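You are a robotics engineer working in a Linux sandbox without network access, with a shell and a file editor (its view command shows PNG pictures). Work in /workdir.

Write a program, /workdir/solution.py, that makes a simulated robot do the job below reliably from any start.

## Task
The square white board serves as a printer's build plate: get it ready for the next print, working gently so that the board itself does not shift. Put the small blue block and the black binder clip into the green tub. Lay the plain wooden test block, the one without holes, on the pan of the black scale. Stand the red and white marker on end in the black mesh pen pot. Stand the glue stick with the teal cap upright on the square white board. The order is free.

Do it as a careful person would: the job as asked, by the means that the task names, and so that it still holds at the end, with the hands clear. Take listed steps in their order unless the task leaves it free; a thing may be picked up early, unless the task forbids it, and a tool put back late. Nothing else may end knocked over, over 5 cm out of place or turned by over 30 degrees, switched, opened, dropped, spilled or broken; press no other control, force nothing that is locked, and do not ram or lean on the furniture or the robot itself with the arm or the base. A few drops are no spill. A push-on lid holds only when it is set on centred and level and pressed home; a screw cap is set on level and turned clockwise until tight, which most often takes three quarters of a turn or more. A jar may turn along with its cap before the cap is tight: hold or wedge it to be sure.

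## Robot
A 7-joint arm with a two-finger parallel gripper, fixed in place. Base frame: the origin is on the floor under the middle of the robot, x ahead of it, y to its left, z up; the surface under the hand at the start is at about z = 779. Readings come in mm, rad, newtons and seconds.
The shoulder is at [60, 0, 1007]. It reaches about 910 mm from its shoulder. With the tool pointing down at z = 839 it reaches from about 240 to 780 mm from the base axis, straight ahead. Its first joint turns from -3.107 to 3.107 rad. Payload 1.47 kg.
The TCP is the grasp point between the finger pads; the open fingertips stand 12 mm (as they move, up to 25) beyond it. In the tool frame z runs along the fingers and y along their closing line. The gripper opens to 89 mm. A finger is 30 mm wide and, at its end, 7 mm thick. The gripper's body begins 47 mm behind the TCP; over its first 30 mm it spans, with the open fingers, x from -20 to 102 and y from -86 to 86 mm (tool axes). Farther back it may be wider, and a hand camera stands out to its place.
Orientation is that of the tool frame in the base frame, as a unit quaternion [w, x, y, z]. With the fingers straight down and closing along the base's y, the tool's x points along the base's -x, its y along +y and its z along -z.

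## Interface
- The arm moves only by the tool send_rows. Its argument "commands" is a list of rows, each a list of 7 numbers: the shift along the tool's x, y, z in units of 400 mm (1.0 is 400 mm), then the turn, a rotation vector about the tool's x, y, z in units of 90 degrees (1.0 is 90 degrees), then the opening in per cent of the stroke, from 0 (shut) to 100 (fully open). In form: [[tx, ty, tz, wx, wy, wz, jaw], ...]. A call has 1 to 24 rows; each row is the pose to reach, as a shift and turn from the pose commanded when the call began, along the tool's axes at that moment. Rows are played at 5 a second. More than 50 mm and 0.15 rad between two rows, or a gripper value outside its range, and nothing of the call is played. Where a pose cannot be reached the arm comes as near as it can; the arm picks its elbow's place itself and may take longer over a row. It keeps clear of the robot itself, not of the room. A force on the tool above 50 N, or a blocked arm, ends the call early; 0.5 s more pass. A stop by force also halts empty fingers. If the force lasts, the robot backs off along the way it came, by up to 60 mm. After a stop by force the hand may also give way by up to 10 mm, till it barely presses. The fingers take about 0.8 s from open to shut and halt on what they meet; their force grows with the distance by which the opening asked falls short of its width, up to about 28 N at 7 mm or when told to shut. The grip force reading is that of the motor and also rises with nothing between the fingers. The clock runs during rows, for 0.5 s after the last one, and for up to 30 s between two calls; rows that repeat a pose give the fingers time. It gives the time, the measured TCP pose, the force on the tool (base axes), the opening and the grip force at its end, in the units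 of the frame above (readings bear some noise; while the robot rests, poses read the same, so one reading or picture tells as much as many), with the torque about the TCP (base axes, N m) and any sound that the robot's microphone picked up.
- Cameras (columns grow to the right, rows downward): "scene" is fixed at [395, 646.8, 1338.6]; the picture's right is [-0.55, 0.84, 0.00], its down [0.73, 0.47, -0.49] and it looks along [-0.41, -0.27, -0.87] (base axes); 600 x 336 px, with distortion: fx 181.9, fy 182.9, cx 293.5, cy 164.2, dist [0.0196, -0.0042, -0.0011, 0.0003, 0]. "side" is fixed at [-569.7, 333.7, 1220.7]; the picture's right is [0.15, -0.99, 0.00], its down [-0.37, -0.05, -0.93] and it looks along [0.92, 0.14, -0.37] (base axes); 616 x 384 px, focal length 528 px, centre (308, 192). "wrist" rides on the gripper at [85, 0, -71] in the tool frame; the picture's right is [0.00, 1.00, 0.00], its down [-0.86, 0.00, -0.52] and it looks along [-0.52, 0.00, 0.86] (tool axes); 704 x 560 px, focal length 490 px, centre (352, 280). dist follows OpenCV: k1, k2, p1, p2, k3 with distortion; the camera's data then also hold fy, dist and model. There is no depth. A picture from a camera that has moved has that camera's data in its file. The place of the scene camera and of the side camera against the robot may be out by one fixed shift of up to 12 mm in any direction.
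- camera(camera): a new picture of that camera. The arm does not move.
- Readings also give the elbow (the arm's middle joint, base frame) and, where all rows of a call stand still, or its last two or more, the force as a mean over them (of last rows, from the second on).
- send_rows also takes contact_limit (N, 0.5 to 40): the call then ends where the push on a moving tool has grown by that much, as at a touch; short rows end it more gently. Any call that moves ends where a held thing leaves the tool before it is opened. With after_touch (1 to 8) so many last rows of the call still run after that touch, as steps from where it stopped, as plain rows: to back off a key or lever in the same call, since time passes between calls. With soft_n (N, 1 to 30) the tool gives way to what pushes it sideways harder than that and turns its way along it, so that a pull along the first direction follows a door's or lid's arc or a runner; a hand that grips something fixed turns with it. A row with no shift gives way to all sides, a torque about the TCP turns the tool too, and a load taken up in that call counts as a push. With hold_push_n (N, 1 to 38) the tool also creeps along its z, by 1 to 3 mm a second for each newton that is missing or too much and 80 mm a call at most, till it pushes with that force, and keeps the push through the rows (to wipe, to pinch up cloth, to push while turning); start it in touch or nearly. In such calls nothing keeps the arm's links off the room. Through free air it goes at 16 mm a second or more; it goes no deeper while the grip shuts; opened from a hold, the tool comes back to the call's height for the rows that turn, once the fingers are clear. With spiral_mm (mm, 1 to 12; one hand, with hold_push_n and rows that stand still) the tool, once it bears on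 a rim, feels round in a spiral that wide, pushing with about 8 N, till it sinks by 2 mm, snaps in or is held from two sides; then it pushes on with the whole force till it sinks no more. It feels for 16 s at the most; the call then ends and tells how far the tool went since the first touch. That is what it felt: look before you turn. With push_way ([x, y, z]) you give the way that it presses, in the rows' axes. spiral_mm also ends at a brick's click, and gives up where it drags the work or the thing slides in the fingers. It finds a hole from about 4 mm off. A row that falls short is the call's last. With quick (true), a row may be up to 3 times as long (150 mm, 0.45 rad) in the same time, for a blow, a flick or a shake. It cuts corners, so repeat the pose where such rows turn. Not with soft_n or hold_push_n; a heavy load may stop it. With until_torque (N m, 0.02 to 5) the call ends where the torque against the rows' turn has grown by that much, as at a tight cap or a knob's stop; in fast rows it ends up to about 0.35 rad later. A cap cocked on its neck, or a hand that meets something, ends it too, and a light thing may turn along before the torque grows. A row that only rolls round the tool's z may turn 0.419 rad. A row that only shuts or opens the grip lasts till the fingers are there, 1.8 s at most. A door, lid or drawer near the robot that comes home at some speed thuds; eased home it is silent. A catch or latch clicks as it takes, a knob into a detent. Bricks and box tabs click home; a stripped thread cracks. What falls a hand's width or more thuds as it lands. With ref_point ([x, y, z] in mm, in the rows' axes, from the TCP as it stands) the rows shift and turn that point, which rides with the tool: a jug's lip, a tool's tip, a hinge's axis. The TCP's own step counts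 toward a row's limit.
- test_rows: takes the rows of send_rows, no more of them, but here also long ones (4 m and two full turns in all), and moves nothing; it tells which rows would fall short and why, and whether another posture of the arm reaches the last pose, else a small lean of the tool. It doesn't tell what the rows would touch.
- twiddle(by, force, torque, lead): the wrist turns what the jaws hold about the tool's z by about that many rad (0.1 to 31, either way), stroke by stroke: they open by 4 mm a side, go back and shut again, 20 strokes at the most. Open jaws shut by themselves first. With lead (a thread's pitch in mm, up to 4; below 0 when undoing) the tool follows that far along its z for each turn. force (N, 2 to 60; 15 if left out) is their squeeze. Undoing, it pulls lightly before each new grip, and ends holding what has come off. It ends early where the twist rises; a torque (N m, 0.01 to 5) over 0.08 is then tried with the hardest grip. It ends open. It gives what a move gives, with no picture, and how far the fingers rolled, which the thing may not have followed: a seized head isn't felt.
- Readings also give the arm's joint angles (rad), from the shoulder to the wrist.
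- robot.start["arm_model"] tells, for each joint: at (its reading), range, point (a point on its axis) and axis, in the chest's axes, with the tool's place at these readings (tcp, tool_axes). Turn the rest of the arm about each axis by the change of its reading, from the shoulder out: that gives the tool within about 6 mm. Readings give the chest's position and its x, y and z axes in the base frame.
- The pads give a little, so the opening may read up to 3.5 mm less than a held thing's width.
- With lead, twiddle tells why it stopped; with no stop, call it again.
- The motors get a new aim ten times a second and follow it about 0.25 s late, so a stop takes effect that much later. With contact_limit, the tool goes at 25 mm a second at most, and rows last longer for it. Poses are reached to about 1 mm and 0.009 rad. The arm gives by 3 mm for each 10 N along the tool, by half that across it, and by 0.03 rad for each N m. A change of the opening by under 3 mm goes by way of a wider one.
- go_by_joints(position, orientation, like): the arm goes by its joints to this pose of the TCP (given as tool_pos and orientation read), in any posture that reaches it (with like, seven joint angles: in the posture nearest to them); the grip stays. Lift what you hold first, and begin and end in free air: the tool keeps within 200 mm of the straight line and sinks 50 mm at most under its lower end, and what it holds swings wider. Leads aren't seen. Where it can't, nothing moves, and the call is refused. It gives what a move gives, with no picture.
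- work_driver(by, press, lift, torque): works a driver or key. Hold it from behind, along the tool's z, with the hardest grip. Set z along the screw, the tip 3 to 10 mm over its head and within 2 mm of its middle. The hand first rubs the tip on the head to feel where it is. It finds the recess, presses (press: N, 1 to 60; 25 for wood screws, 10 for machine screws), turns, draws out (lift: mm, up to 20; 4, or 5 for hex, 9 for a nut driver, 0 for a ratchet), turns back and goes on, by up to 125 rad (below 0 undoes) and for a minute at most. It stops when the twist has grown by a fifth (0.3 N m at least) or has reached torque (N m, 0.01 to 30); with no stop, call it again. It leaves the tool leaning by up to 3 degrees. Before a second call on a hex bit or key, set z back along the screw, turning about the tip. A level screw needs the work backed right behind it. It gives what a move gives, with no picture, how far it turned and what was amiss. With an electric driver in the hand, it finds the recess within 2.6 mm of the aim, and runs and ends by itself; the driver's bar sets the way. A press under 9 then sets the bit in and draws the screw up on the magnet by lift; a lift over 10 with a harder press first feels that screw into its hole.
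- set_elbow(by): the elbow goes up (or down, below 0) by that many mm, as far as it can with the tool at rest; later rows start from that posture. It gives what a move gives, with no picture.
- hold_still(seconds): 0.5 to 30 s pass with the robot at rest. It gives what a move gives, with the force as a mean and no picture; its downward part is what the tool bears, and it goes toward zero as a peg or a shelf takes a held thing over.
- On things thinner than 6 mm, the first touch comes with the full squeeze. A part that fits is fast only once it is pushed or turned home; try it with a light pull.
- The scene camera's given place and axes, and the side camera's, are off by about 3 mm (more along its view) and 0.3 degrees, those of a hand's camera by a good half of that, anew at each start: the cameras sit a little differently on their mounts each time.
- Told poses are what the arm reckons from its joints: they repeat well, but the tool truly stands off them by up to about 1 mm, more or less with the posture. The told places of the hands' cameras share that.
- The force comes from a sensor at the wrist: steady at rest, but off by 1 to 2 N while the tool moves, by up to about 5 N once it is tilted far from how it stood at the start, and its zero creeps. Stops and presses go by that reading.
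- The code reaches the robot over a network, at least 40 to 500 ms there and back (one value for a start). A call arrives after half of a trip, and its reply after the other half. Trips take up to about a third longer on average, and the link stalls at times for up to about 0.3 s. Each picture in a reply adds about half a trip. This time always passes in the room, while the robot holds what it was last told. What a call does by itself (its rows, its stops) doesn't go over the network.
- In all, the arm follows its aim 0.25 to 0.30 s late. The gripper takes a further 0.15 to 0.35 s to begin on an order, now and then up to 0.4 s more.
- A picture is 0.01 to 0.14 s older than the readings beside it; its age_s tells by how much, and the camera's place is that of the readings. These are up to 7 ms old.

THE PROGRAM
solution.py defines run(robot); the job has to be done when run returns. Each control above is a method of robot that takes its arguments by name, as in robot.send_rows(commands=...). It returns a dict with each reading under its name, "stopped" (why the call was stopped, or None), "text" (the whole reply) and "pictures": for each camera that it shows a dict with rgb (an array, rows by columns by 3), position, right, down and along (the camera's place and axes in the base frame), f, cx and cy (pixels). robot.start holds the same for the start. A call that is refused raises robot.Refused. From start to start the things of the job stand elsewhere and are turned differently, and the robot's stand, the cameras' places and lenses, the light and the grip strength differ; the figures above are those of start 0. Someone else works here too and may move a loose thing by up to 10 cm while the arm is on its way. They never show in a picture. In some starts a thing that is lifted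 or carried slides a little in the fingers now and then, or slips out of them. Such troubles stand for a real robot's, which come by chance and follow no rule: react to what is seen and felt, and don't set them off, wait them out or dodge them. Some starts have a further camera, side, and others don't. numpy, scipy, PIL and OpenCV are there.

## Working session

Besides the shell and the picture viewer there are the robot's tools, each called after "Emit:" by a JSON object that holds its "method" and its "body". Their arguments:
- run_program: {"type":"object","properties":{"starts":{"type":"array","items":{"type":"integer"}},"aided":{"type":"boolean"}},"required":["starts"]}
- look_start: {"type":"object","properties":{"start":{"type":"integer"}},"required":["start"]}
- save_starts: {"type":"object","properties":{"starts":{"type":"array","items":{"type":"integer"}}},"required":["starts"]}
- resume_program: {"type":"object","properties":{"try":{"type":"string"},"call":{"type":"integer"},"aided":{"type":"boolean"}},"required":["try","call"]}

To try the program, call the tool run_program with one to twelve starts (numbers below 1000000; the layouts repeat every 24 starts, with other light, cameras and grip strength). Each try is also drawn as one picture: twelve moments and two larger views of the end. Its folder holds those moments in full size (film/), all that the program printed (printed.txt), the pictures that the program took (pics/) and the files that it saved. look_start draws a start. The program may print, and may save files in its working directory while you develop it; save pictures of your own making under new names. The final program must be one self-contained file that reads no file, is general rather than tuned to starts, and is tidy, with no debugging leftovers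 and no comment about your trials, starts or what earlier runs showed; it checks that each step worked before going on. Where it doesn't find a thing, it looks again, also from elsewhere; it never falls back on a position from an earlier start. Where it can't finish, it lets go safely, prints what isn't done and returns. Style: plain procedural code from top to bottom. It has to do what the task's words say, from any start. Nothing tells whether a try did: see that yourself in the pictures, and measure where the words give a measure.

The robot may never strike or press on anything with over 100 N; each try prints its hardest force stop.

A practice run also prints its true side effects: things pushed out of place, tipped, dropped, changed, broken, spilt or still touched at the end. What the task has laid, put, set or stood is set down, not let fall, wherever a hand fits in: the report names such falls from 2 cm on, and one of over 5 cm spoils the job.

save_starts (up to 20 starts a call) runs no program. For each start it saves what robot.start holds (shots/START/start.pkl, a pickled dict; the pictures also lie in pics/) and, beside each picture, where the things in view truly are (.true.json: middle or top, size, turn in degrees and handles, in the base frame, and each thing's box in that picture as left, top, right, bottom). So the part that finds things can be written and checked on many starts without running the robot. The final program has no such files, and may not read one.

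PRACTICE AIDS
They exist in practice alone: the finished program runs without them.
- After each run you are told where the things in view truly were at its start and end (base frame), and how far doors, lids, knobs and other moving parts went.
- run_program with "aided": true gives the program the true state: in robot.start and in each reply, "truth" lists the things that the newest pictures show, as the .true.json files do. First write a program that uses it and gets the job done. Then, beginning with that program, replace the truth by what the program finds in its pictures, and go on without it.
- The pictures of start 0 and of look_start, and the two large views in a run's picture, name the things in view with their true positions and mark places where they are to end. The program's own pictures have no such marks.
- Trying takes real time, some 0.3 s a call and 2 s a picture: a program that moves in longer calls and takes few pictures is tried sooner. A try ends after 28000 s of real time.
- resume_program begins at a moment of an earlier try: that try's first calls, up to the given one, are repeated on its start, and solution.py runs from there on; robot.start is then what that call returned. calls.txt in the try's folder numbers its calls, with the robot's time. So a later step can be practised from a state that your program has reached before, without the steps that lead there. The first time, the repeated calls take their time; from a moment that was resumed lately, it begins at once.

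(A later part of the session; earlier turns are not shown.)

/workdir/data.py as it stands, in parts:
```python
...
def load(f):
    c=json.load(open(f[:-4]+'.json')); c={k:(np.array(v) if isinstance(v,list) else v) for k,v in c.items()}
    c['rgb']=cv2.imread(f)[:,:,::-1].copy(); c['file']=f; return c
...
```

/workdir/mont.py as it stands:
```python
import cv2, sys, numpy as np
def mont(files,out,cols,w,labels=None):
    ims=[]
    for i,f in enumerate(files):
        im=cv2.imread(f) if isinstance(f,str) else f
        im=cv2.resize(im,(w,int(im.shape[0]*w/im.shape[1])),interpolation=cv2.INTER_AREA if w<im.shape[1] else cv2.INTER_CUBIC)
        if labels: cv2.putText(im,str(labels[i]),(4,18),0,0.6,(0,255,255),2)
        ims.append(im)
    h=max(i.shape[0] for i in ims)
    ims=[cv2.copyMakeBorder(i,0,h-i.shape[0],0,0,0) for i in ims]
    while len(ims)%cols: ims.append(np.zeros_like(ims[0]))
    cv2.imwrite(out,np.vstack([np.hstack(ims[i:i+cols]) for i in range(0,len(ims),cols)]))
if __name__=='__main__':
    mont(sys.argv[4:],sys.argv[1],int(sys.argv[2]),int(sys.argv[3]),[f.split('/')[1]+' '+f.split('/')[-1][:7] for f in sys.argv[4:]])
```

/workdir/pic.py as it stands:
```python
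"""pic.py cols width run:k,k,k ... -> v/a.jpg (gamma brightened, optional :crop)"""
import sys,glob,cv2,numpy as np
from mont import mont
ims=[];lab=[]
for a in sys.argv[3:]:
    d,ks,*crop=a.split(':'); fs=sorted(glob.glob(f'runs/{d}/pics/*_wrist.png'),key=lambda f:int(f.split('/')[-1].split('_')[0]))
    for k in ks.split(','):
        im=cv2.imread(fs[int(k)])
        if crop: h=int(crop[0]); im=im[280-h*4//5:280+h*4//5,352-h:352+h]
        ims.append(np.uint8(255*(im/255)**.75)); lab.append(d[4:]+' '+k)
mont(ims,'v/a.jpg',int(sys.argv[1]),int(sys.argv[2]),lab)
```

Emit:
{"method": "run_program", "body": {"starts": [109,111,112,113,117,119,4,5], "aided": true}}

```text
start 109: the program ran to its end; ended at 385 s after 298 calls; force stops 0; side effects: none; picture: runs/008_start109/film.png
truly, at the start (base frame, mm): small block eraser middle [268.0, 538.0, 789.0], turned -45.0 degrees; small parts tub middle [8.0, 598.0, 787.0], turned 0.0 degrees; binder clip middle [378.0, 395.0, 793.0], turned 64.0 degrees; wooden stop block middle [403.0, 629.0, 793.0], turned -45.0 degrees; kitchen scale pan top [253.0, 805.0, 778.0], turned -45.0 degrees; marker pen middle [504.0, 496.0, 794.0], turned -144.0 degrees; pen pot top [373.0, 211.0, 783.0], turned -51.0 degrees; glue stick middle [468.0, 156.0, 827.0], turned 63.0 degrees; square work board middle [398.0, 538.0, 782.0], turned -44.0 degrees; pen pot middle [373.0, 211.0, 828.0], turned -51.0 degrees; thick black cable middle [505.0, 108.0, 753.0]; thick cable connector middle [642.0, 255.0, 788.0], turned 72.0 degrees; thin black lead middle [584.0, 14.0, 727.0]; thin lead connector middle [722.0, 199.0, 784.0], turned 75.0 degrees; steel ruler middle [229.0, 412.0, 780.0], turned -44.0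 degrees; sticky note middle [390.0, 529.0, 785.0], turned -39.0 degrees
truly, at the end (base frame, mm): small block eraser middle [25.0, 607.0, 781.0], turned -90.0 degrees; small parts tub middle [8.0, 598.0, 787.0], turned 0.0 degrees; binder clip middle [18.0, 593.0, 772.0], turned 180.0 degrees; wooden stop block middle [256.0, 806.0, 786.0], turned -105.0 degrees; kitchen scale pan top [253.0, 805.0, 778.0], turned -45.0 degrees; marker pen middle [373.0, 213.0, 850.0], turned 109.0 degrees; pen pot top [373.0, 211.0, 783.0], turned -51.0 degrees; glue stick middle [393.0, 597.0, 833.0], turned 102.0 degrees; square work board middle [398.0, 538.0, 782.0], turned -44.0 degrees; sticky note middle [390.0, 529.0, 785.0], turned -39.0 degrees; unsharpened pencil middle [614.0, 655.0, 820.0], turned -126.0 degrees; unsharpened pencil middle [591.0, 682.0, 820.0], turned -126.0 degrees; unsharpened pencil middle [567.0, 702.0, 820.0], turned -126.0 degrees; unsharpened pencil middle [545.0, 724.0, 820.0], turned -126.0 degrees; unsharpened pencil middle [519.0, 742.0, 820.0], turned -126.0 degrees; sharpened pencil middle [493.0, 761.0, 820.0], turned -126.0 degrees
truly, parts that move: sharpener rotor turns from 0 (shut) to 360 (open) degrees: -0 at the start, -0 to -0 on the way, -0 at the end; kitchen scale tare button slides from 0 (shut) to 2 (open) mm: -0 at the start, -0 to -0 on the way, -0 at the end

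start 111: the program ran to its end; ended at 508 s after 367 calls; force stops 0; side effects: none; picture: runs/008_start111/film.png
truly, at the start (base frame, mm): small block eraser middle [520.0, 240.0, 789.0], turned -90.0 degrees; small parts tub middle [358.0, 466.0, 787.0], turned -14.0 degrees; binder clip middle [490.0, 116.0, 793.0], turned 9.0 degrees; wooden stop block middle [680.0, 210.0, 793.0], turned -90.0 degrees; kitchen scale pan top [698.0, 440.0, 778.0], turned -90.0 degrees; marker pen middle [533.0, 28.0, 794.0], turned -150.0 degrees; pen pot top [370.0, -128.0, 783.0], turned -89.0 degrees; glue stick middle [721.0, -92.0, 827.0], turned 171.0 degrees; square work board middle [612.0, 149.0, 782.0], turned -89.0 degrees; pen pot middle [370.0, -128.0, 828.0], turned -89.0 degrees; thick cable connector middle [584.0, -224.0, 788.0], turned 27.0 degrees; thin lead connector middle [601.0, -321.0, 784.0], turned 30.0 degrees; thick black cable middle [383.0, -231.0, 753.0]
truly, at the end (base frame, mm): small block eraser middle [370.0, 452.0, 768.0], turned -132.0 degrees; small parts tub middle [358.0, 466.0, 787.0], turned -14.0 degrees; binder clip middle [344.0, 466.0, 772.0], turned 167.0 degrees; wooden stop block middle [698.0, 440.0, 786.0], turned -150.0 degrees; kitchen scale pan top [698.0, 440.0, 778.0], turned -90.0 degrees; marker pen middle [367.0, -129.0, 850.0], turned 32.0 degrees; pen pot top [370.0, -128.0, 783.0], turned -89.0 degrees; glue stick middle [665.0, 182.0, 833.0], turned -164.0 degrees; square work board middle [611.0, 149.0, 782.0], turned -89.0 degrees; sticky note middle [600.0, 148.0, 785.0], turned -84.0 degrees; unsharpened pencil middle [847.0, 79.0, 820.0], turned -171.0 degrees; unsharpened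 pencil middle [850.0, 113.0, 820.0], turned -171.0 degrees; unsharpened pencil middle [848.0, 145.0, 820.0], turned -171.0 degrees; unsharpened pencil middle [847.0, 176.0, 820.0], turned -171.0 degrees; unsharpened pencil middle [842.0, 207.0, 820.0], turned -171.0 degrees; sharpened pencil middle [837.0, 239.0, 820.0], turned -171.0 degrees
truly, parts that move: kitchen scale tare button slides from 0 (shut) to 2 (open) mm: -0 at the start, -0 to -0 on the way, -0 at the end; bin handle turns from 0 (shut) to 150 (open) degrees: -0 at the start, -0 to -0 on the way, -0 at the end

start 112: the program ran to its end; ended at 520 s after 411 calls; force stops 0; side effects: glue stick tipped; picture: runs/008_start112/film.png
truly, at the start (base frame, mm): small block eraser middle [570.0, 240.0, 789.0], turned -90.0 degrees; small parts tub middle [532.0, 442.0, 787.0], turned -94.0 degrees; binder clip middle [643.0, 238.0, 793.0], turned -9.0 degrees; wooden stop block middle [730.0, 210.0, 793.0], turned -90.0 degrees; kitchen scale pan top [748.0, 440.0, 778.0], turned -90.0 degrees; marker pen middle [726.0, 47.0, 794.0], turned -149.0 degrees; pen pot top [443.0, -48.0, 783.0], turned -166.0 degrees; glue stick middle [543.0, -171.0, 827.0], turned -130.0 degrees; square work board middle [662.0, 149.0, 782.0], turned -89.0 degrees; steel ruler middle [453.0, 179.0, 780.0], turned -90.0 degrees; sharpener rotor middle [473.0, 641.0, 874.0], turned to -0.0 degrees (shut 0.0, open 360.0)
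truly, at the end (base frame, mm): small block eraser middle [532.0, 473.0, 768.0], turned -123.0 degrees; small parts tub middle [530.0, 445.0, 787.0], turned -93.0 degrees; binder clip middle [531.0, 438.0, 772.0], turned -93.0 degrees; wooden stop block middle [749.0, 440.0, 786.0], turned -150.0 degrees; kitchen scale pan top [748.0, 440.0, 778.0], turned -90.0 degrees; marker pen middle [443.0, -47.0, 850.0], turned 65.0 degrees; pen pot top [443.0, -48.0, 783.0], turned -166.0 degrees; glue stick middle [752.0, 62.0, 798.0], turned -68.0 degrees; square work board middle [662.0, 149.0, 782.0], turned -89.0 degrees; unsharpened pencil middle [897.0, 79.0, 820.0], turned -171.0 degrees; unsharpened pencil middle [900.0, 113.0, 820.0], turned -171.0 degrees; unsharpened pencil middle [898.0, 145.0, 820.0], turned -171.0 degrees; sticky note middle [650.0, 148.0, 785.0], turned -84.0 degrees; unsharpened pencil middle [897.0, 176.0, 820.0], turned -171.0 degrees; narrow work board middle [905.0, 131.0, 782.0], turned -91.0 degrees; unsharpened pencil middle [892.0, 207.0, 820.0], turned -171.0 degrees
truly, parts that move: sharpener rotor turns from 0 (shut) to 360 (open) degrees: -0 at the start, -0 to -0 on the way, -0 at the end; kitchen scale tare button slides from 0 (shut) to 2 (open) mm: -0 at the start, -0 to -0 on the way, -0 at the end
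Not done: the glue stick is not standing on the board

start 113: the program ran to its end; ended at 410 s after 331 calls; force stops 0; side effects: none; picture: runs/008_start113/film.png
truly, at the start (base frame, mm): small block eraser middle [268.0, 538.0, 789.0], turned -45.0 degrees; small parts tub middle [6.0, 590.0, 787.0], turned 97.0 degrees; binder clip middle [343.0, 572.0, 793.0], turned 170.0 degrees; wooden stop block middle [403.0, 629.0, 793.0], turned -45.0 degrees; kitchen scale pan top [253.0, 805.0, 778.0], turned -45.0 degrees; marker pen middle [416.0, 425.0, 794.0], turned 11.0 degrees; pen pot top [484.0, 194.0, 783.0], turned 50.0 degrees; glue stick middle [665.0, 470.0, 827.0], turned -29.0 degrees; square work board middle [398.0, 538.0, 782.0], turned -44.0 degrees; steel ruler middle [229.0, 412.0, 780.0], turned -44.0 degrees; sticky note middle [390.0, 529.0, 785.0], turned -39.0 degrees; pen pot middle [484.0, 194.0, 828.0], turned 50.0 degrees
truly, at the end (base frame, mm): small block eraser middle [3.0, 616.0, 768.0], turned -83.0 degrees; small parts tub middle [6.0, 591.0, 787.0], turned 97.0 degrees; binder clip middle [8.0, 582.0, 772.0], turned 97.0 degrees; wooden stop block middle [254.0, 806.0, 786.0], turned -105.0 degrees; kitchen scale pan top [253.0, 805.0, 778.0], turned -45.0 degrees; marker pen middle [488.0, 195.0, 850.0], turned 36.0 degrees; pen pot top [484.0, 194.0, 783.0], turned 50.0 degrees; glue stick middle [511.0, 560.0, 833.0], turned -27.0 degrees; square work board middle [398.0, 538.0, 782.0], turned -44.0 degrees; unsharpened pencil middle [614.0, 655.0, 820.0], turned -126.0 degrees; unsharpened pencil middle [591.0, 682.0, 820.0], turned -126.0 degrees; unsharpened pencil middle [567.0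, 702.0, 820.0], turned -126.0 degrees; sticky note middle [390.0, 529.0, 785.0], turned -39.0 degrees; unsharpened pencil middle [545.0, 724.0, 820.0], turned -126.0 degrees; narrow work board middle [582.0, 697.0, 782.0], turned -46.0 degrees; unsharpened pencil middle [519.0, 742.0, 820.0], turned -126.0 degrees
truly, parts that move: kitchen scale tare button slides from 0 (shut) to 2 (open) mm: -0 at the start, -0 to -0 on the way, -0 at the end

start 117: the program ran to its end; ended at 1676 s after 1185 calls; force stops 0; side effects: marker on the floor; picture: runs/008_start117/film.png
truly, at the start (base frame, mm): small block eraser middle [198.0, 537.0, 789.0], turned -45.0 degrees; small parts tub middle [-9.0, 600.0, 787.0], turned -104.0 degrees; binder clip middle [225.0, 609.0, 793.0], turned -139.0 degrees; wooden stop block middle [332.0, 629.0, 793.0], turned -45.0 degrees; kitchen scale pan top [182.0, 805.0, 778.0], turned -45.0 degrees; marker pen middle [312.0, 424.0, 794.0], turned -165.0 degrees; pen pot top [392.0, 305.0, 783.0], turned 145.0 degrees; glue stick middle [470.0, 223.0, 827.0], turned -155.0 degrees; square work board middle [327.0, 538.0, 782.0], turned -44.0 degrees; steel ruler middle [158.0, 412.0, 780.0], turned -44.0 degrees; pen pot middle [392.0, 305.0, 828.0], turned 145.0 degrees; sticky note middle [319.0, 529.0, 785.0], turned -39.0 degrees; kitchen scale tare button middle [148.0, 692.0, 779.0], slid to -0.0 (shut 0.0, open 2.0)
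truly, at the end (base frame, mm): small block eraser middle [-3.0, 623.0, 768.0], turned -104.0 degrees; small parts tub middle [-9.0, 600.0, 787.0], turned -104.0 degrees; binder clip middle [-11.0, 591.0, 772.0], turned -104.0 degrees; wooden stop block middle [182.0, 804.0, 786.0], turned -105.0 degrees; kitchen scale pan top [182.0, 805.0, 778.0], turned -45.0 degrees; marker pen middle [316.0, -4.0, 8.0], turned -85.0 degrees; pen pot top [392.0, 305.0, 783.0], turned 145.0 degrees; glue stick middle [379.0, 558.0, 833.0], turned -120.0 degrees; square work board middle [327.0, 538.0, 782.0], turned -44.0 degrees; sticky note middle [319.0, 529.0, 785.0], turned -39.0 degrees; unsharpened pencil middle [543.0, 655.0, 820.0], turned -126.0 degrees; pen pot middle [392.0, 305.0, 828.0], turned 145.0 degrees; unsharpened pencil middle [521.0, 682.0, 820.0], turned -126.0 degrees; unsharpened pencil middle [496.0, 702.0, 820.0], turned -126.0 degrees; unsharpened pencil middle [474.0, 724.0, 820.0], turned -126.0 degrees; unsharpened pencil middle [449.0, 742.0, 820.0], turned -126.0 degrees
truly, parts that move: kitchen scale tare button slides from 0 (shut) to 2 (open) mm: -0 at the start, -0 to -0 on the way, -0 at the end
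Not done: the marker is not in the pen pot

start 119: the program ran to its end; ended at 624 s after 404 calls; force stops 0; side effects: none; picture: runs/008_start119/film.png
truly, at the start (base frame, mm): small block eraser middle [233.0, 573.0, 789.0], turned -45.0 degrees; small parts tub middle [69.0, 642.0, 787.0], turned 61.0 degrees; binder clip middle [467.0, 588.0, 793.0], turned -77.0 degrees; wooden stop block middle [367.0, 665.0, 793.0], turned -45.0 degrees; kitchen scale pan top [217.0, 840.0, 778.0], turned -45.0 degrees; marker pen middle [368.0, 473.0, 794.0], turned 53.0 degrees; pen pot top [385.0, 305.0, 783.0], turned -117.0 degrees; glue stick middle [658.0, 379.0, 827.0], turned -44.0 degrees; square work board middle [362.0, 573.0, 782.0], turned -44.0 degrees; steel ruler middle [194.0, 447.0, 780.0], turned -44.0 degrees; pen pot middle [385.0, 305.0, 828.0], turned -117.0 degrees; sticky note middle [355.0, 564.0, 785.0], turned -39.0 degrees
truly, at the end (base frame, mm): small block eraser middle [85.0, 666.0, 768.0], turned -120.0 degrees; small parts tub middle [69.0, 642.0, 787.0], turned 61.0 degrees; binder clip middle [67.0, 634.0, 772.0], turned 61.0 degrees; wooden stop block middle [219.0, 841.0, 786.0], turned -105.0 degrees; kitchen scale pan top [217.0, 840.0, 778.0], turned -45.0 degrees; marker pen middle [384.0, 305.0, 850.0], turned -11.0 degrees; pen pot top [385.0, 305.0, 783.0], turned -117.0 degrees; glue stick middle [413.0, 602.0, 833.0], turned -17.0 degrees; square work board middle [362.0, 573.0, 782.0], turned -44.0 degrees; unsharpened pencil middle [578.0, 690.0, 820.0], turned -126.0 degrees; sticky note middle [355.0, 564.0, 785.0], turned -39.0 degrees; unsharpened pencil middle [556.0, 717.0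, 820.0], turned -126.0 degrees; unsharpened pencil middle [532.0, 737.0, 820.0], turned -126.0 degrees; unsharpened pencil middle [509.0, 759.0, 820.0], turned -126.0 degrees; unsharpened pencil middle [484.0, 778.0, 820.0], turned -126.0 degrees; pen pot middle [385.0, 305.0, 828.0], turned -117.0 degrees
truly, parts that move: kitchen scale tare button slides from 0 (shut) to 2 (open) mm: -0 at the start, -0 to -0 on the way, -0 at the end

start 4: the program ran to its end; ended at 476 s after 376 calls; force stops 0; side effects: none; picture: runs/008_start4/film.png
truly, at the start (base frame, mm): small block eraser middle [233.0, 573.0, 789.0], turned -45.0 degrees; small parts tub middle [41.0, 610.0, 787.0], turned 56.0 degrees; binder clip middle [462.0, 533.0, 793.0], turned -109.0 degrees; wooden stop block middle [367.0, 665.0, 793.0], turned -45.0 degrees; kitchen scale pan top [217.0, 840.0, 778.0], turned -45.0 degrees; marker pen middle [390.0, 434.0, 794.0], turned -98.0 degrees; pen pot top [503.0, 317.0, 783.0], turned 15.0 degrees; glue stick middle [590.0, 501.0, 827.0], turned 68.0 degrees; square work board middle [362.0, 573.0, 782.0], turned -44.0 degrees; steel ruler middle [194.0, 447.0, 780.0], turned -44.0 degrees; sticky note middle [355.0, 564.0, 785.0], turned -39.0 degrees; pen pot middle [503.0, 317.0, 828.0], turned 15.0 degrees; kitchen scale tare button middle [183.0, 728.0, 779.0], slid to -0.0 (shut 0.0, open 2.0)
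truly, at the end (base frame, mm): small block eraser middle [59.0, 633.0, 768.0], turned -95.0 degrees; small parts tub middle [43.0, 611.0, 787.0], turned 55.0 degrees; binder clip middle [41.0, 603.0, 772.0], turned 55.0 degrees; wooden stop block middle [219.0, 839.0, 786.0], turned -105.0 degrees; kitchen scale pan top [217.0, 840.0, 778.0], turned -45.0 degrees; marker pen middle [510.0, 322.0, 850.0], turned -2.0 degrees; pen pot top [504.0, 317.0, 783.0], turned 15.0 degrees; glue stick middle [416.0, 580.0, 833.0], turned 84.0 degrees; square work board middle [362.0, 573.0, 782.0], turned -44.0 degrees; sticky note middle [355.0, 564.0, 785.0], turned -39.0 degrees; pen pot middle [504.0, 317.0, 828.0], turned 15.0 degrees; unsharpened pencil middle [578.0, 690.0, 820.0], turned -126.0 degrees; unsharpened pencil middle [556.0, 717.0, 820.0], turned -126.0 degrees; unsharpened pencil middle [532.0, 737.0, 820.0], turned -126.0 degrees; unsharpened pencil middle [509.0, 759.0, 820.0], turned -126.0 degrees; unsharpened pencil middle [484.0, 778.0, 820.0], turned -126.0 degrees
truly, parts that move: kitchen scale tare button slides from 0 (shut) to 2 (open) mm: -0 at the start, -0 to -0 on the way, -0 at the end; sharpener rotor turns from 0 (shut) to 360 (open) degrees: -0 at the start, -0 to -0 on the way, -0 at the end

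start 5: the program ran to its end; ended at 416 s after 308 calls; force stops 0; side effects: none; picture: runs/008_start5/film.png
truly, at the start (base frame, mm): small block eraser middle [268.0, 538.0, 789.0], turned -45.0 degrees; small parts tub middle [89.0, 662.0, 787.0], turned -88.0 degrees; binder clip middle [322.0, 490.0, 793.0], turned 57.0 degrees; wooden stop block middle [403.0, 629.0, 793.0], turned -45.0 degrees; kitchen scale pan top [253.0, 805.0, 778.0], turned -45.0 degrees; marker pen middle [452.0, 485.0, 794.0], turned 84.0 degrees; pen pot top [441.0, 218.0, 783.0], turned 8.0 degrees; glue stick middle [729.0, 386.0, 827.0], turned 82.0 degrees; square work board middle [398.0, 538.0, 782.0], turned -44.0 degrees; steel ruler middle [229.0, 412.0, 780.0], turned -44.0 degrees; kitchen scale tare button middle [218.0, 692.0, 779.0], slid to -0.0 (shut 0.0, open 2.0); sticky note middle [390.0, 529.0, 785.0], turned -39.0 degrees; small barrel plug middle [-52.0, 708.0, 781.0], turned 39.0 degrees; electric pencil sharpener middle [-84.0, 752.0, 840.0], turned -51.0 degrees
truly, at the end (base frame, mm): small block eraser middle [88.0, 689.0, 768.0], turned -88.0 degrees; small parts tub middle [89.0, 662.0, 787.0], turned -88.0 degrees; binder clip middle [90.0, 655.0, 772.0], turned -87.0 degrees; wooden stop block middle [255.0, 805.0, 786.0], turned -105.0 degrees; kitchen scale pan top [253.0, 805.0, 778.0], turned -45.0 degrees; marker pen middle [441.0, 221.0, 850.0], turned 91.0 degrees; pen pot top [441.0, 218.0, 783.0], turned 8.0 degrees; glue stick middle [398.0, 593.0, 833.0], turned 112.0 degrees; square work board middle [398.0, 538.0, 782.0], turned -44.0 degrees; sticky note middle [390.0, 529.0, 785.0], turned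 -39.0 degrees; unsharpened pencil middle [614.0, 655.0, 820.0], turned -126.0 degrees; unsharpened pencil middle [591.0, 682.0, 820.0], turned -126.0 degrees; unsharpened pencil middle [567.0, 702.0, 820.0], turned -126.0 degrees; unsharpened pencil middle [545.0, 724.0, 820.0], turned -126.0 degrees; unsharpened pencil middle [519.0, 742.0, 820.0], turned -126.0 degrees; sharpened pencil middle [493.0, 761.0, 820.0], turned -126.0 degrees
truly, parts that move: kitchen scale tare button slides from 0 (shut) to 2 (open) mm: -0 at the start, -0 to -0 on the way, -0 at the end
```

```bash
cd /workdir; python judge.py runs/008
```

```text
008_start109 ok 384.6 80 pics ['trim [0.14 2.23 0.1 ] 0.79 0.05'] err 3.0 
008_start111 ok 508.2 93 pics ['trim [0.61 3.85 0.35] 0.71 0.02'] err 0.8 
    SLIP marker x2
008_start112 FAIL ['glue'] 519.2 119 pics ['trim [ 1.05 -0.72  0.62] 0.81 0.04'] err 1.3 
    found clip [641. 224. 808.] BIGERR [0.7, 1.8, 14.4] -2 [  0.59   0.7   | GONE clip -0.12 | found clip [641. 224. 810.] BIGERR [1.1, 1.9, 16.6] -4 [  0.78   0.93  | SLIP glue | found glue [781.  74. 797.] BIGERR [2.5, 2.4, 3.9] 89 [  0.66   0.71   | found glue [780.  75. 797.] BIGERR [2.0, 1.7, 3.9] 91 [  0.88   0.81   | NO PLAN glue | found glue [778.  74. 797.] BIGERR [0.0, 0.8, 3.9] 90 [  0.71   0.78   | NO PLAN glue | found glue [778.  74. 797.] BIGERR [-0.0, 1.2, 3.9] 90 [  0.71   0.81  | found glue [778.  74. 797.] BIGERR [-0.2, 1.0, 3.9] 90 [  0.68   0.78  | NO PLAN glue | found glue [780.  75. 797.] BIGERR [2.0, 1.8, 3.9] 90 [  0.73   0.8    | NO PLAN glue | found glue [778.  73. 797.
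008_start113 ok 410.0 92 pics ['trim [-1.29  0.9  -0.77] 0.79 0.07'] err 0.8 
    SLIP marker | found marker [440. 313. 788.] BIGERR [-0.4, 1.6, 5.9] -1 [  0.17   0.1 | SLIP glue
008_start117 FAIL ['marker'] 1675.4 355 pics ['trim [ 1.65 -2.33  0.98] 0.85 0.04'] err 2.1 
    found scale [498. 693. 769.] BIGERR [328.7, -99.3, 0.0] 91 hint | NOT CONFIRMED scale [498. 693. 769.] 0 | NOT CONFIRMED scale [705. 513. 769.] 0 | REFUSED go_by_joints it found no way there; nothing moved | SLIP marker | found marker [329. 386. 794.] BIGERR [0.8, -3.7, 4.9] -0 [  0.33   0.2 | SLIP marker | NOT CONFIRMED marker [342.01 282.87 821.54] 0 | REFUSED go_by_joints it found no way there; nothing moved | NOT CONFIRMED marker [342.01 282.87 821.54] 0 | REFUSED go_by_joints it found no way there; nothing moved | NOT CONFIRMED marker [342.01 282.87 821.54] 0 | REFUSED go_by_joints it found no way there; nothing moved | NOT CONFIRMED marker [342.01 282.87 821.54] 0 | REFUSED go_by_joint
008_start119 ok 623.5 114 pics ['trim [-0.37  1.35 -0.23] 0.89 0.05'] err 1.3 
    found scale [291. 120. 769.] BIGERR [86.7, -707.3, 0.0] 133 hint | GONE clip -0.56 | NOT CONFIRMED scale [291. 120. 769.] 0 | NOT CONFIRMED scale [243.  93. 769.] 0 | REFUSED go_by_joints it found no way there; nothing moved
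008_start4 ok 475.3 106 pics ['trim [-1.35 -0.33 -0.8 ] 0.77 0.05'] err 1.3 
    found scale [288. 120. 769.] BIGERR [83.7, -707.3, 0.0] 133 hint | REFUSED go_by_joints it found no way there; nothing moved | NOT CONFIRMED scale [288. 120. 769.] 0 | NOT CONFIRMED scale [240.  96. 769.] 0 | REFUSED go_by_joints it found no way there; nothing moved
008_start5 ok 416.0 83 pics ['trim [ 0.65 -1.64  0.38] 0.87 0.05'] err 1.2 
```

```bash
cd /workdir && for s in 117 111 113 112; do echo "== $s"; grep -B7 -A6 "^SLIP" runs/008_start$s/log.txt | grep -v "camera\|^still\|^touch\|^--" | sed 's/F\[[^]]*\]//' | cut -c1-150; done; grep -h "cost" runs/008_start11[1237]/log.txt | grep "marker\|glue"; grep -h slab runs/008_*/log.txt | tr '\n' ' '
```

```text
== 117
  #276 send_rows 2 t429.9 [265.4, 408.9, 814.3] o20.0  q[1.1, 0.1, 0.0, 2.4, -0.5, 0.5, -1.8]  
  #277 send_rows 4 t431.6 [265.0, 408.1, 889.8] o20.0  q[1.1, -0.0, 0.1, 2.4, -0.3, 0.7, -2.0]  
      true marker [313, 422, 870, -165, 0]
  #279 send_rows 24 t436.7 [291.8, 367.0, 957.7] o0.0  q[1.0, -0.2, 0.2, 2.4, -0.6, 0.9, -0.7] stopped in row 19: the held thing left the tool; the co
      true marker [328, 390, 793, 170, 36]
SLIP marker
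  #281 send_rows 20 t442.1 [381.0, 297.1, 1028.9] o88.9  q[0.8, -0.4, -0.0, 2.4, -0.0, 0.7, 0.0]  
  #284 send_rows 6 t445.3 [450.8, 240.1, 1034.8] o88.9  q[0.8, -0.2, -0.5, 2.2, 0.5, 1.0, -0.7]  
found pot [390. 305. 828.] err [-1.9, -0.5, 0.0] 0 [  0.76   0.45   0.02 779.74] 1
  #287 send_rows 6 t448.4 [381.0, 297.3, 1028.7] o88.9  q[0.8, -0.4, -0.0, 2.4, -0.0, 0.7, 0.0]  
  #318 send_rows 2 t492.2 [280.8, 395.8, 814.8] o19.6  q[1.1, 0.2, 0.1, 2.3, -0.5, 0.6, -1.4]  
      true marker [328, 389, 793, 171, 40]
  #319 send_rows 4 t493.9 [280.6, 394.0, 889.2] o18.0  q[1.1, 0.0, 0.1, 2.3, -0.4, 0.8, -1.6]  
      true marker [328, 388, 866, 171, 51]
  #321 send_rows 24 t500.6 [334.9, 321.5, 1050.2] o0.0  q[0.8, -0.4, 0.4, 2.4, -0.8, 1.1, 0.7] stopped in row 24: the held thing left the tool; the co
      true marker [229, -4, 56, -93, 53]
SLIP marker
      true marker [299, -7, 12, -84, 162]
  #323 send_rows 10 t503.9 [382.7, 295.4, 1028.8] o88.9  q[0.9, -0.4, -0.1, 2.4, -0.1, 0.7, 0.1]  
      true marker [316, -4, 8, -85, 54]
  #326 send_rows 6 t507.1 [450.3, 237.5, 1035.3] o88.9  q[1.0, -0.3, -0.6, 2.2, 0.5, 1.0, -0.7]  
  #327 go_by_joints 0 t508.9 [449.5, 237.8, 1034.6] o88.9  q[0.3, -0.2, -0.0, 2.2, 0.6, 1.1, -0.8]  
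== 111
  #203 send_rows 1 t286.6 [490.6, 2.5, 812.4] o39.3  q[-0.3, 0.1, 0.3, 2.4, 0.0, 0.5, 2.6]  
  #205 send_rows 2 t288.5 [490.7, 2.5, 812.5] o20.0  q[-0.3, 0.1, 0.3, 2.4, 0.0, 0.5, 2.6]  
  #206 send_rows 4 t290.1 [491.4, 2.8, 887.9] o0.0  q[-0.3, -0.1, 0.3, 2.4, 0.1, 0.8, 2.5]  
      true marker [531, 25, 795, -153, 36]
SLIP marker
===== marker
  #208 send_rows 24 t295.8 [422.9, -143.1, 1040.1] o88.9  q[-0.2, -0.4, -0.1, 2.3, -0.0, 1.2, 0.1]  
  #210 send_rows 3 t297.2 [418.8, -146.8, 1046.5] o88.9  q[-0.2, -0.4, -0.1, 2.3, -0.1, 1.2, 0.1]  
  #213 send_rows 6 t299.6 [395.6, -244.9, 1053.5] o88.9  q[-0.3, -0.2, -0.5, 2.0, 0.3, 1.4, -0.5]  
  #224 send_rows 9 t315.4 [486.8, 3.5, 888.5] o38.5  q[-0.2, -0.1, 0.2, 2.4, 0.1, 0.8, 2.6]  
  #225 send_rows 22 t320.3 [486.4, 2.7, 810.6] o38.7  q[-0.2, 0.1, 0.2, 2.5, 0.1, 0.5, 2.6] stopped in row 11: the force on the tool changed by as muc
  #226 send_rows 1 t321.2 [486.4, 2.7, 812.6] o38.5  q[-0.2, 0.1, 0.2, 2.5, 0.1, 0.5, 2.6]  
  #227 send_rows 2 t322.9 [486.5, 2.6, 812.5] o17.7  q[-0.2, 0.1, 0.2, 2.5, 0.1, 0.5, 2.6]  
  #228 send_rows 4 t324.4 [486.5, 2.8, 888.3] o0.0  q[-0.2, -0.1, 0.2, 2.4, 0.1, 0.7, 2.6]  
      true marker [524, 22, 795, -152, 36]
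SLIP marker
===== marker
  #230 send_rows 24 t330.1 [426.8, -141.2, 1037.8] o88.9  q[-0.1, -0.4, -0.2, 2.3, -0.1, 1.2, 0.2]  
  #232 send_rows 4 t331.8 [419.1, -147.5, 1046.3] o88.9  q[-0.1, -0.4, -0.2, 2.3, -0.1, 1.2, 0.1]  
  #235 send_rows 6 t334.2 [394.5, -245.9, 1053.1] o88.9  q[-0.1, -0.2, -0.7, 2.0, 0.3, 1.4, -0.5]  
  #236 go_by_joints 0 t335.9 [395.0, -245.7, 1052.9] o88.9  q[-0.8, -0.2, -0.0, 2.0, 0.4, 1.4, -0.6]  
== 113
  #189 send_rows 2 t245.3 [463.1, 435.3, 814.3] o20.0  q[0.7, 0.8, 0.1, 1.4, 0.1, 1.2, 0.6]  
  #190 send_rows 4 t246.8 [465.0, 434.6, 890.1] o20.0  q[0.7, 0.7, 0.1, 1.3, 0.1, 1.4, 0.6]  
      true marker [418, 425, 870, 11, 1]
  #192 send_rows 23 t249.6 [469.9, 330.0, 996.1] o0.0  q[0.9, 0.3, -0.1, 1.7, -0.4, 1.4, 1.1] stopped in row 11: the held thing left the tool; the com
      true marker [440, 311, 787, 4, 54]
SLIP marker
  #194 send_rows 10 t252.4 [463.4, 186.8, 1024.8] o88.4  q[0.7, -0.4, -0.2, 2.4, -0.2, 0.7, 0.1]  
  #197 send_rows 7 t254.8 [511.3, 111.9, 1033.9] o88.4  q[0.9, -0.3, -0.8, 2.2, 0.4, 0.9, -0.7]  
  #198 go_by_joints 0 t256.7 [510.9, 112.4, 1033.2] o88.4  q[0.1, -0.2, -0.0, 2.2, 0.7, 1.0, -0.9]  
found pot [482. 196. 828.] err [-1.6, 1.7, 0.0] 0 [  0.39   0.32   0.08 782.06] 1
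  #267 send_rows 2 t345.1 [661.4, 468.2, 860.6] o24.8  q[0.7, 0.9, -0.1, 1.1, 0.1, 0.8, -0.0]  
  #268 send_rows 4 t346.6 [661.5, 468.5, 934.7] o24.8  q[0.7, 0.9, -0.1, 1.0, 0.1, 1.0, -0.0]  
      true glue [665, 471, 901, -29, 0]
  #270 send_rows 11 t349.7 [405.9, 581.7, 939.8] o0.0  q[1.0, 0.5, 0.0, 1.6, -0.0, 0.7, 0.0] stopped in row 11: the held thing left the tool; the comm
      true glue [511, 560, 833, -27, 0]
SLIP glue
  #272 send_rows 6 t351.7 [388.6, 553.8, 1051.9] o88.8  q[1.0, 0.2, 0.0, 1.8, -0.0, 0.6, 0.0]  
  #275 send_rows 6 t354.6 [468.1, 518.2, 1055.8] o88.8  q[0.6, 0.4, 0.1, 1.5, 0.6, 1.0, -0.7]  
found glue [511. 560. 862.] err [-0.0, 0.0, 0.0] 0 [  0.26   0.06   0.   788.14] 4
===== final check
== 112
  #248 send_rows 2 t352.9 [543.2, -170.5, 860.4] o24.8  q[-0.2, 0.3, -0.2, 2.0, 0.1, 0.8, -0.0]  
  #249 send_rows 4 t354.4 [543.8, -170.1, 935.3] o24.8  q[-0.2, 0.2, -0.2, 1.9, 0.0, 1.0, -0.0]  
      true glue [544, -170, 902, -130, 0]
  #251 send_rows 14 t358.2 [712.9, 154.8, 940.2] o0.0  q[0.2, 0.8, 0.1, 1.0, -0.0, 1.4, 0.0] stopped in row 14: the held thing left the tool; the comm
      true glue [752, 62, 798, -68, 90]
SLIP glue
  #253 send_rows 7 t360.5 [677.3, 144.8, 1051.2] o88.3  q[0.2, 0.2, 0.1, 1.8, -0.0, 0.6, 0.0]  
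  #256 send_rows 6 t363.0 [707.6, 64.5, 1057.5] o88.3  q[-0.2, 0.3, 0.1, 1.6, 0.7, 1.0, -0.7]  
found glue [781.  74. 797.] BIGERR [2.5, 2.4, 3.9] 89 [  0.66   0.71   0.06 786.1 ] 4
===== glue
marker cost 20 lean/roll [-5.  0.] 39.0
marker cost 20 lean/roll [-5.  0.] 39.0
marker cost 45 lean/roll [-5.    4.98] 39.0
glue cost 0.0 lean/roll [0. 0.] 45.0
marker cost 0 lean/roll [-15.   0.] 39.0
glue cost 0.0 lean/roll [0. 0.] 45.0
marker cost 0 lean/roll [-15.   0.] 39.0
marker cost 54.14 lean/roll [-15.     9.66] 39.0
glue cost 20.0 lean/roll [20.  0.] 45.0
marker cost 0 lean/roll [-15.   0.] 39.0
marker cost 0 lean/roll [-15.   0.] 39.0
glue cost 0.0 lean/roll [-0.  0.] 45.0
slab 305.0 0.72 slab 169.66 0.58 slab 305.0 0.67 slab 169.66 0.87 slab 305.0 0.76 slab 169.66 0.82 slab 305.0 0.74 slab 169.66 0.89 slab 305.0 0.61 slab 169.66 0.47 slab 169.66 0.46 slab 169.66 0.85 slab 305.0 0.73 slab 169.66 0.47 slab 169.66 0.47 slab 169.66 0.8 slab 305.0 0.71 slab 169.66 0.47 slab 169.66 0.49 slab 169.66 0.78 slab 305.0 0.7 slab 169.66 0.87 
```

View /workdir/runs/008_start117/film.png

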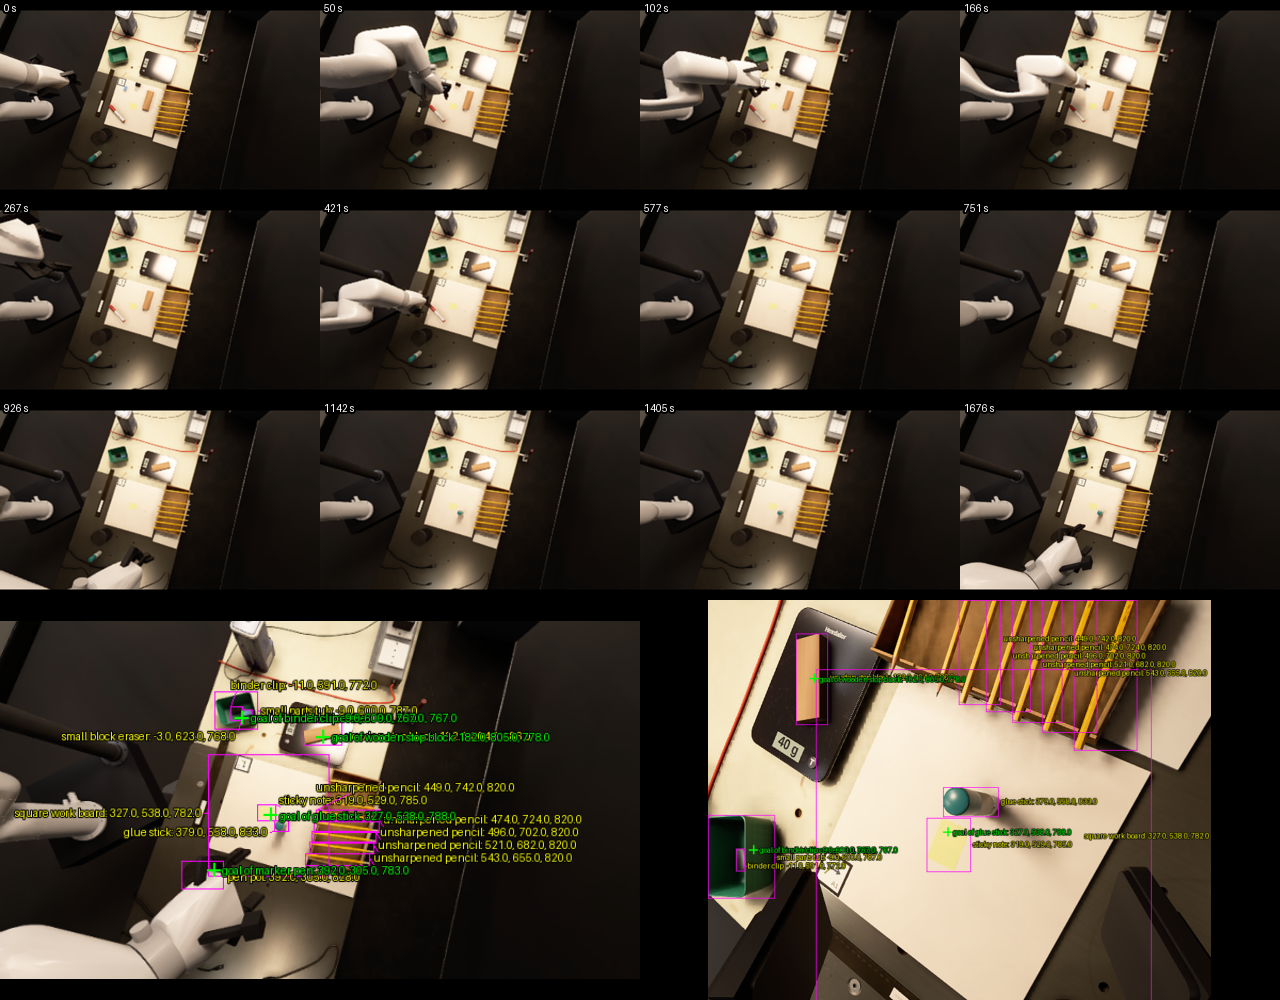

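```bash
cd /workdir && grep -B1 "GONE\|found clip" runs/008_start112/log.txt runs/008_start119/log.txt -h | cut -c1-110 | grep -v '^--'; grep -h "set down\|found tub\|found clip" runs/008_start109/log.txt | cut -c1-90| head -8; python -c "
import pickle;print(pickle.load(open('shots/0/start.pkl','rb'))['arm_model']['range'])"; python pic.py 5 340 008_start112:18,19:70 008_start112:20,21 008_start119:18,19:70 008_start119:20,21,1,2
```

```text
found block [571. 241. 790.] err [1.1, 1.4, 0.0] 1 hint
found clip [642. 221. 794.] err [-0.4, -0.7, 0.0] 8 hint
  #69 camera pic20
found clip [641. 224. 808.] BIGERR [0.7, 1.8, 14.4] -2 [  0.59   0.7    0.3  799.4 ] 4
  #75 camera pic22
GONE clip -0.12
  #91 camera pic27
found clip [641. 224. 810.] BIGERR [1.1, 1.9, 16.6] -4 [  0.78   0.93   0.28 801.6 ] 4
found block [234. 573. 790.] err [0.6, -0.1, 0.0] -1 hint
found clip [455. 582. 794.] err [4.0, -1.7, 0.0] 1 hint
  #66 camera pic19
found clip [455. 582. 794.] err [3.7, -1.2, 0.0] 4 [  0.32   0.43   0.18 780.82] 8
  #72 camera pic21
GONE clip -0.56
  #85 camera pic25
found clip [416. 561. 794.] err [1.9, -1.4, 0.0] 1 [  0.31   0.43   0.15 778.44] 12
found clip [397. 388. 794.] err [4.7, 0.3, 0.0] -1 hint
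found tub [ 10. 601. 788.] err [1.8, 2.7, 0.0] -0 hint
found tub [ 10. 600. 788.] err [2.5, 2.4, 0.0] -0 [  0.08   0.1    0.15 762.45] 4
found clip [397. 387. 794.] err [5.3, -0.3, 0.0] -4 [  0.44   0.24   0.18 783.7 ] 8
set down clip 1.25
found tub [ 10. 600. 788.] err [2.2, 2.1, 0.0] -1 [  0.09   0.12   0.1  761.21] 4
found tub [ 10. 600. 788.] err [2.1, 2.3, 0.0] -1 [  0.1    0.12   0.14 761.17] 4
set down block 19.4
[[-3.05433, 3.05433], [-2.02458, 2.05949], [-3.05433, 3.05433], [-0.05236, 3.15905], [-3.05433, 3.05433], [-1.65806, 3.10669], [-3.05433, 3.05433]]
```

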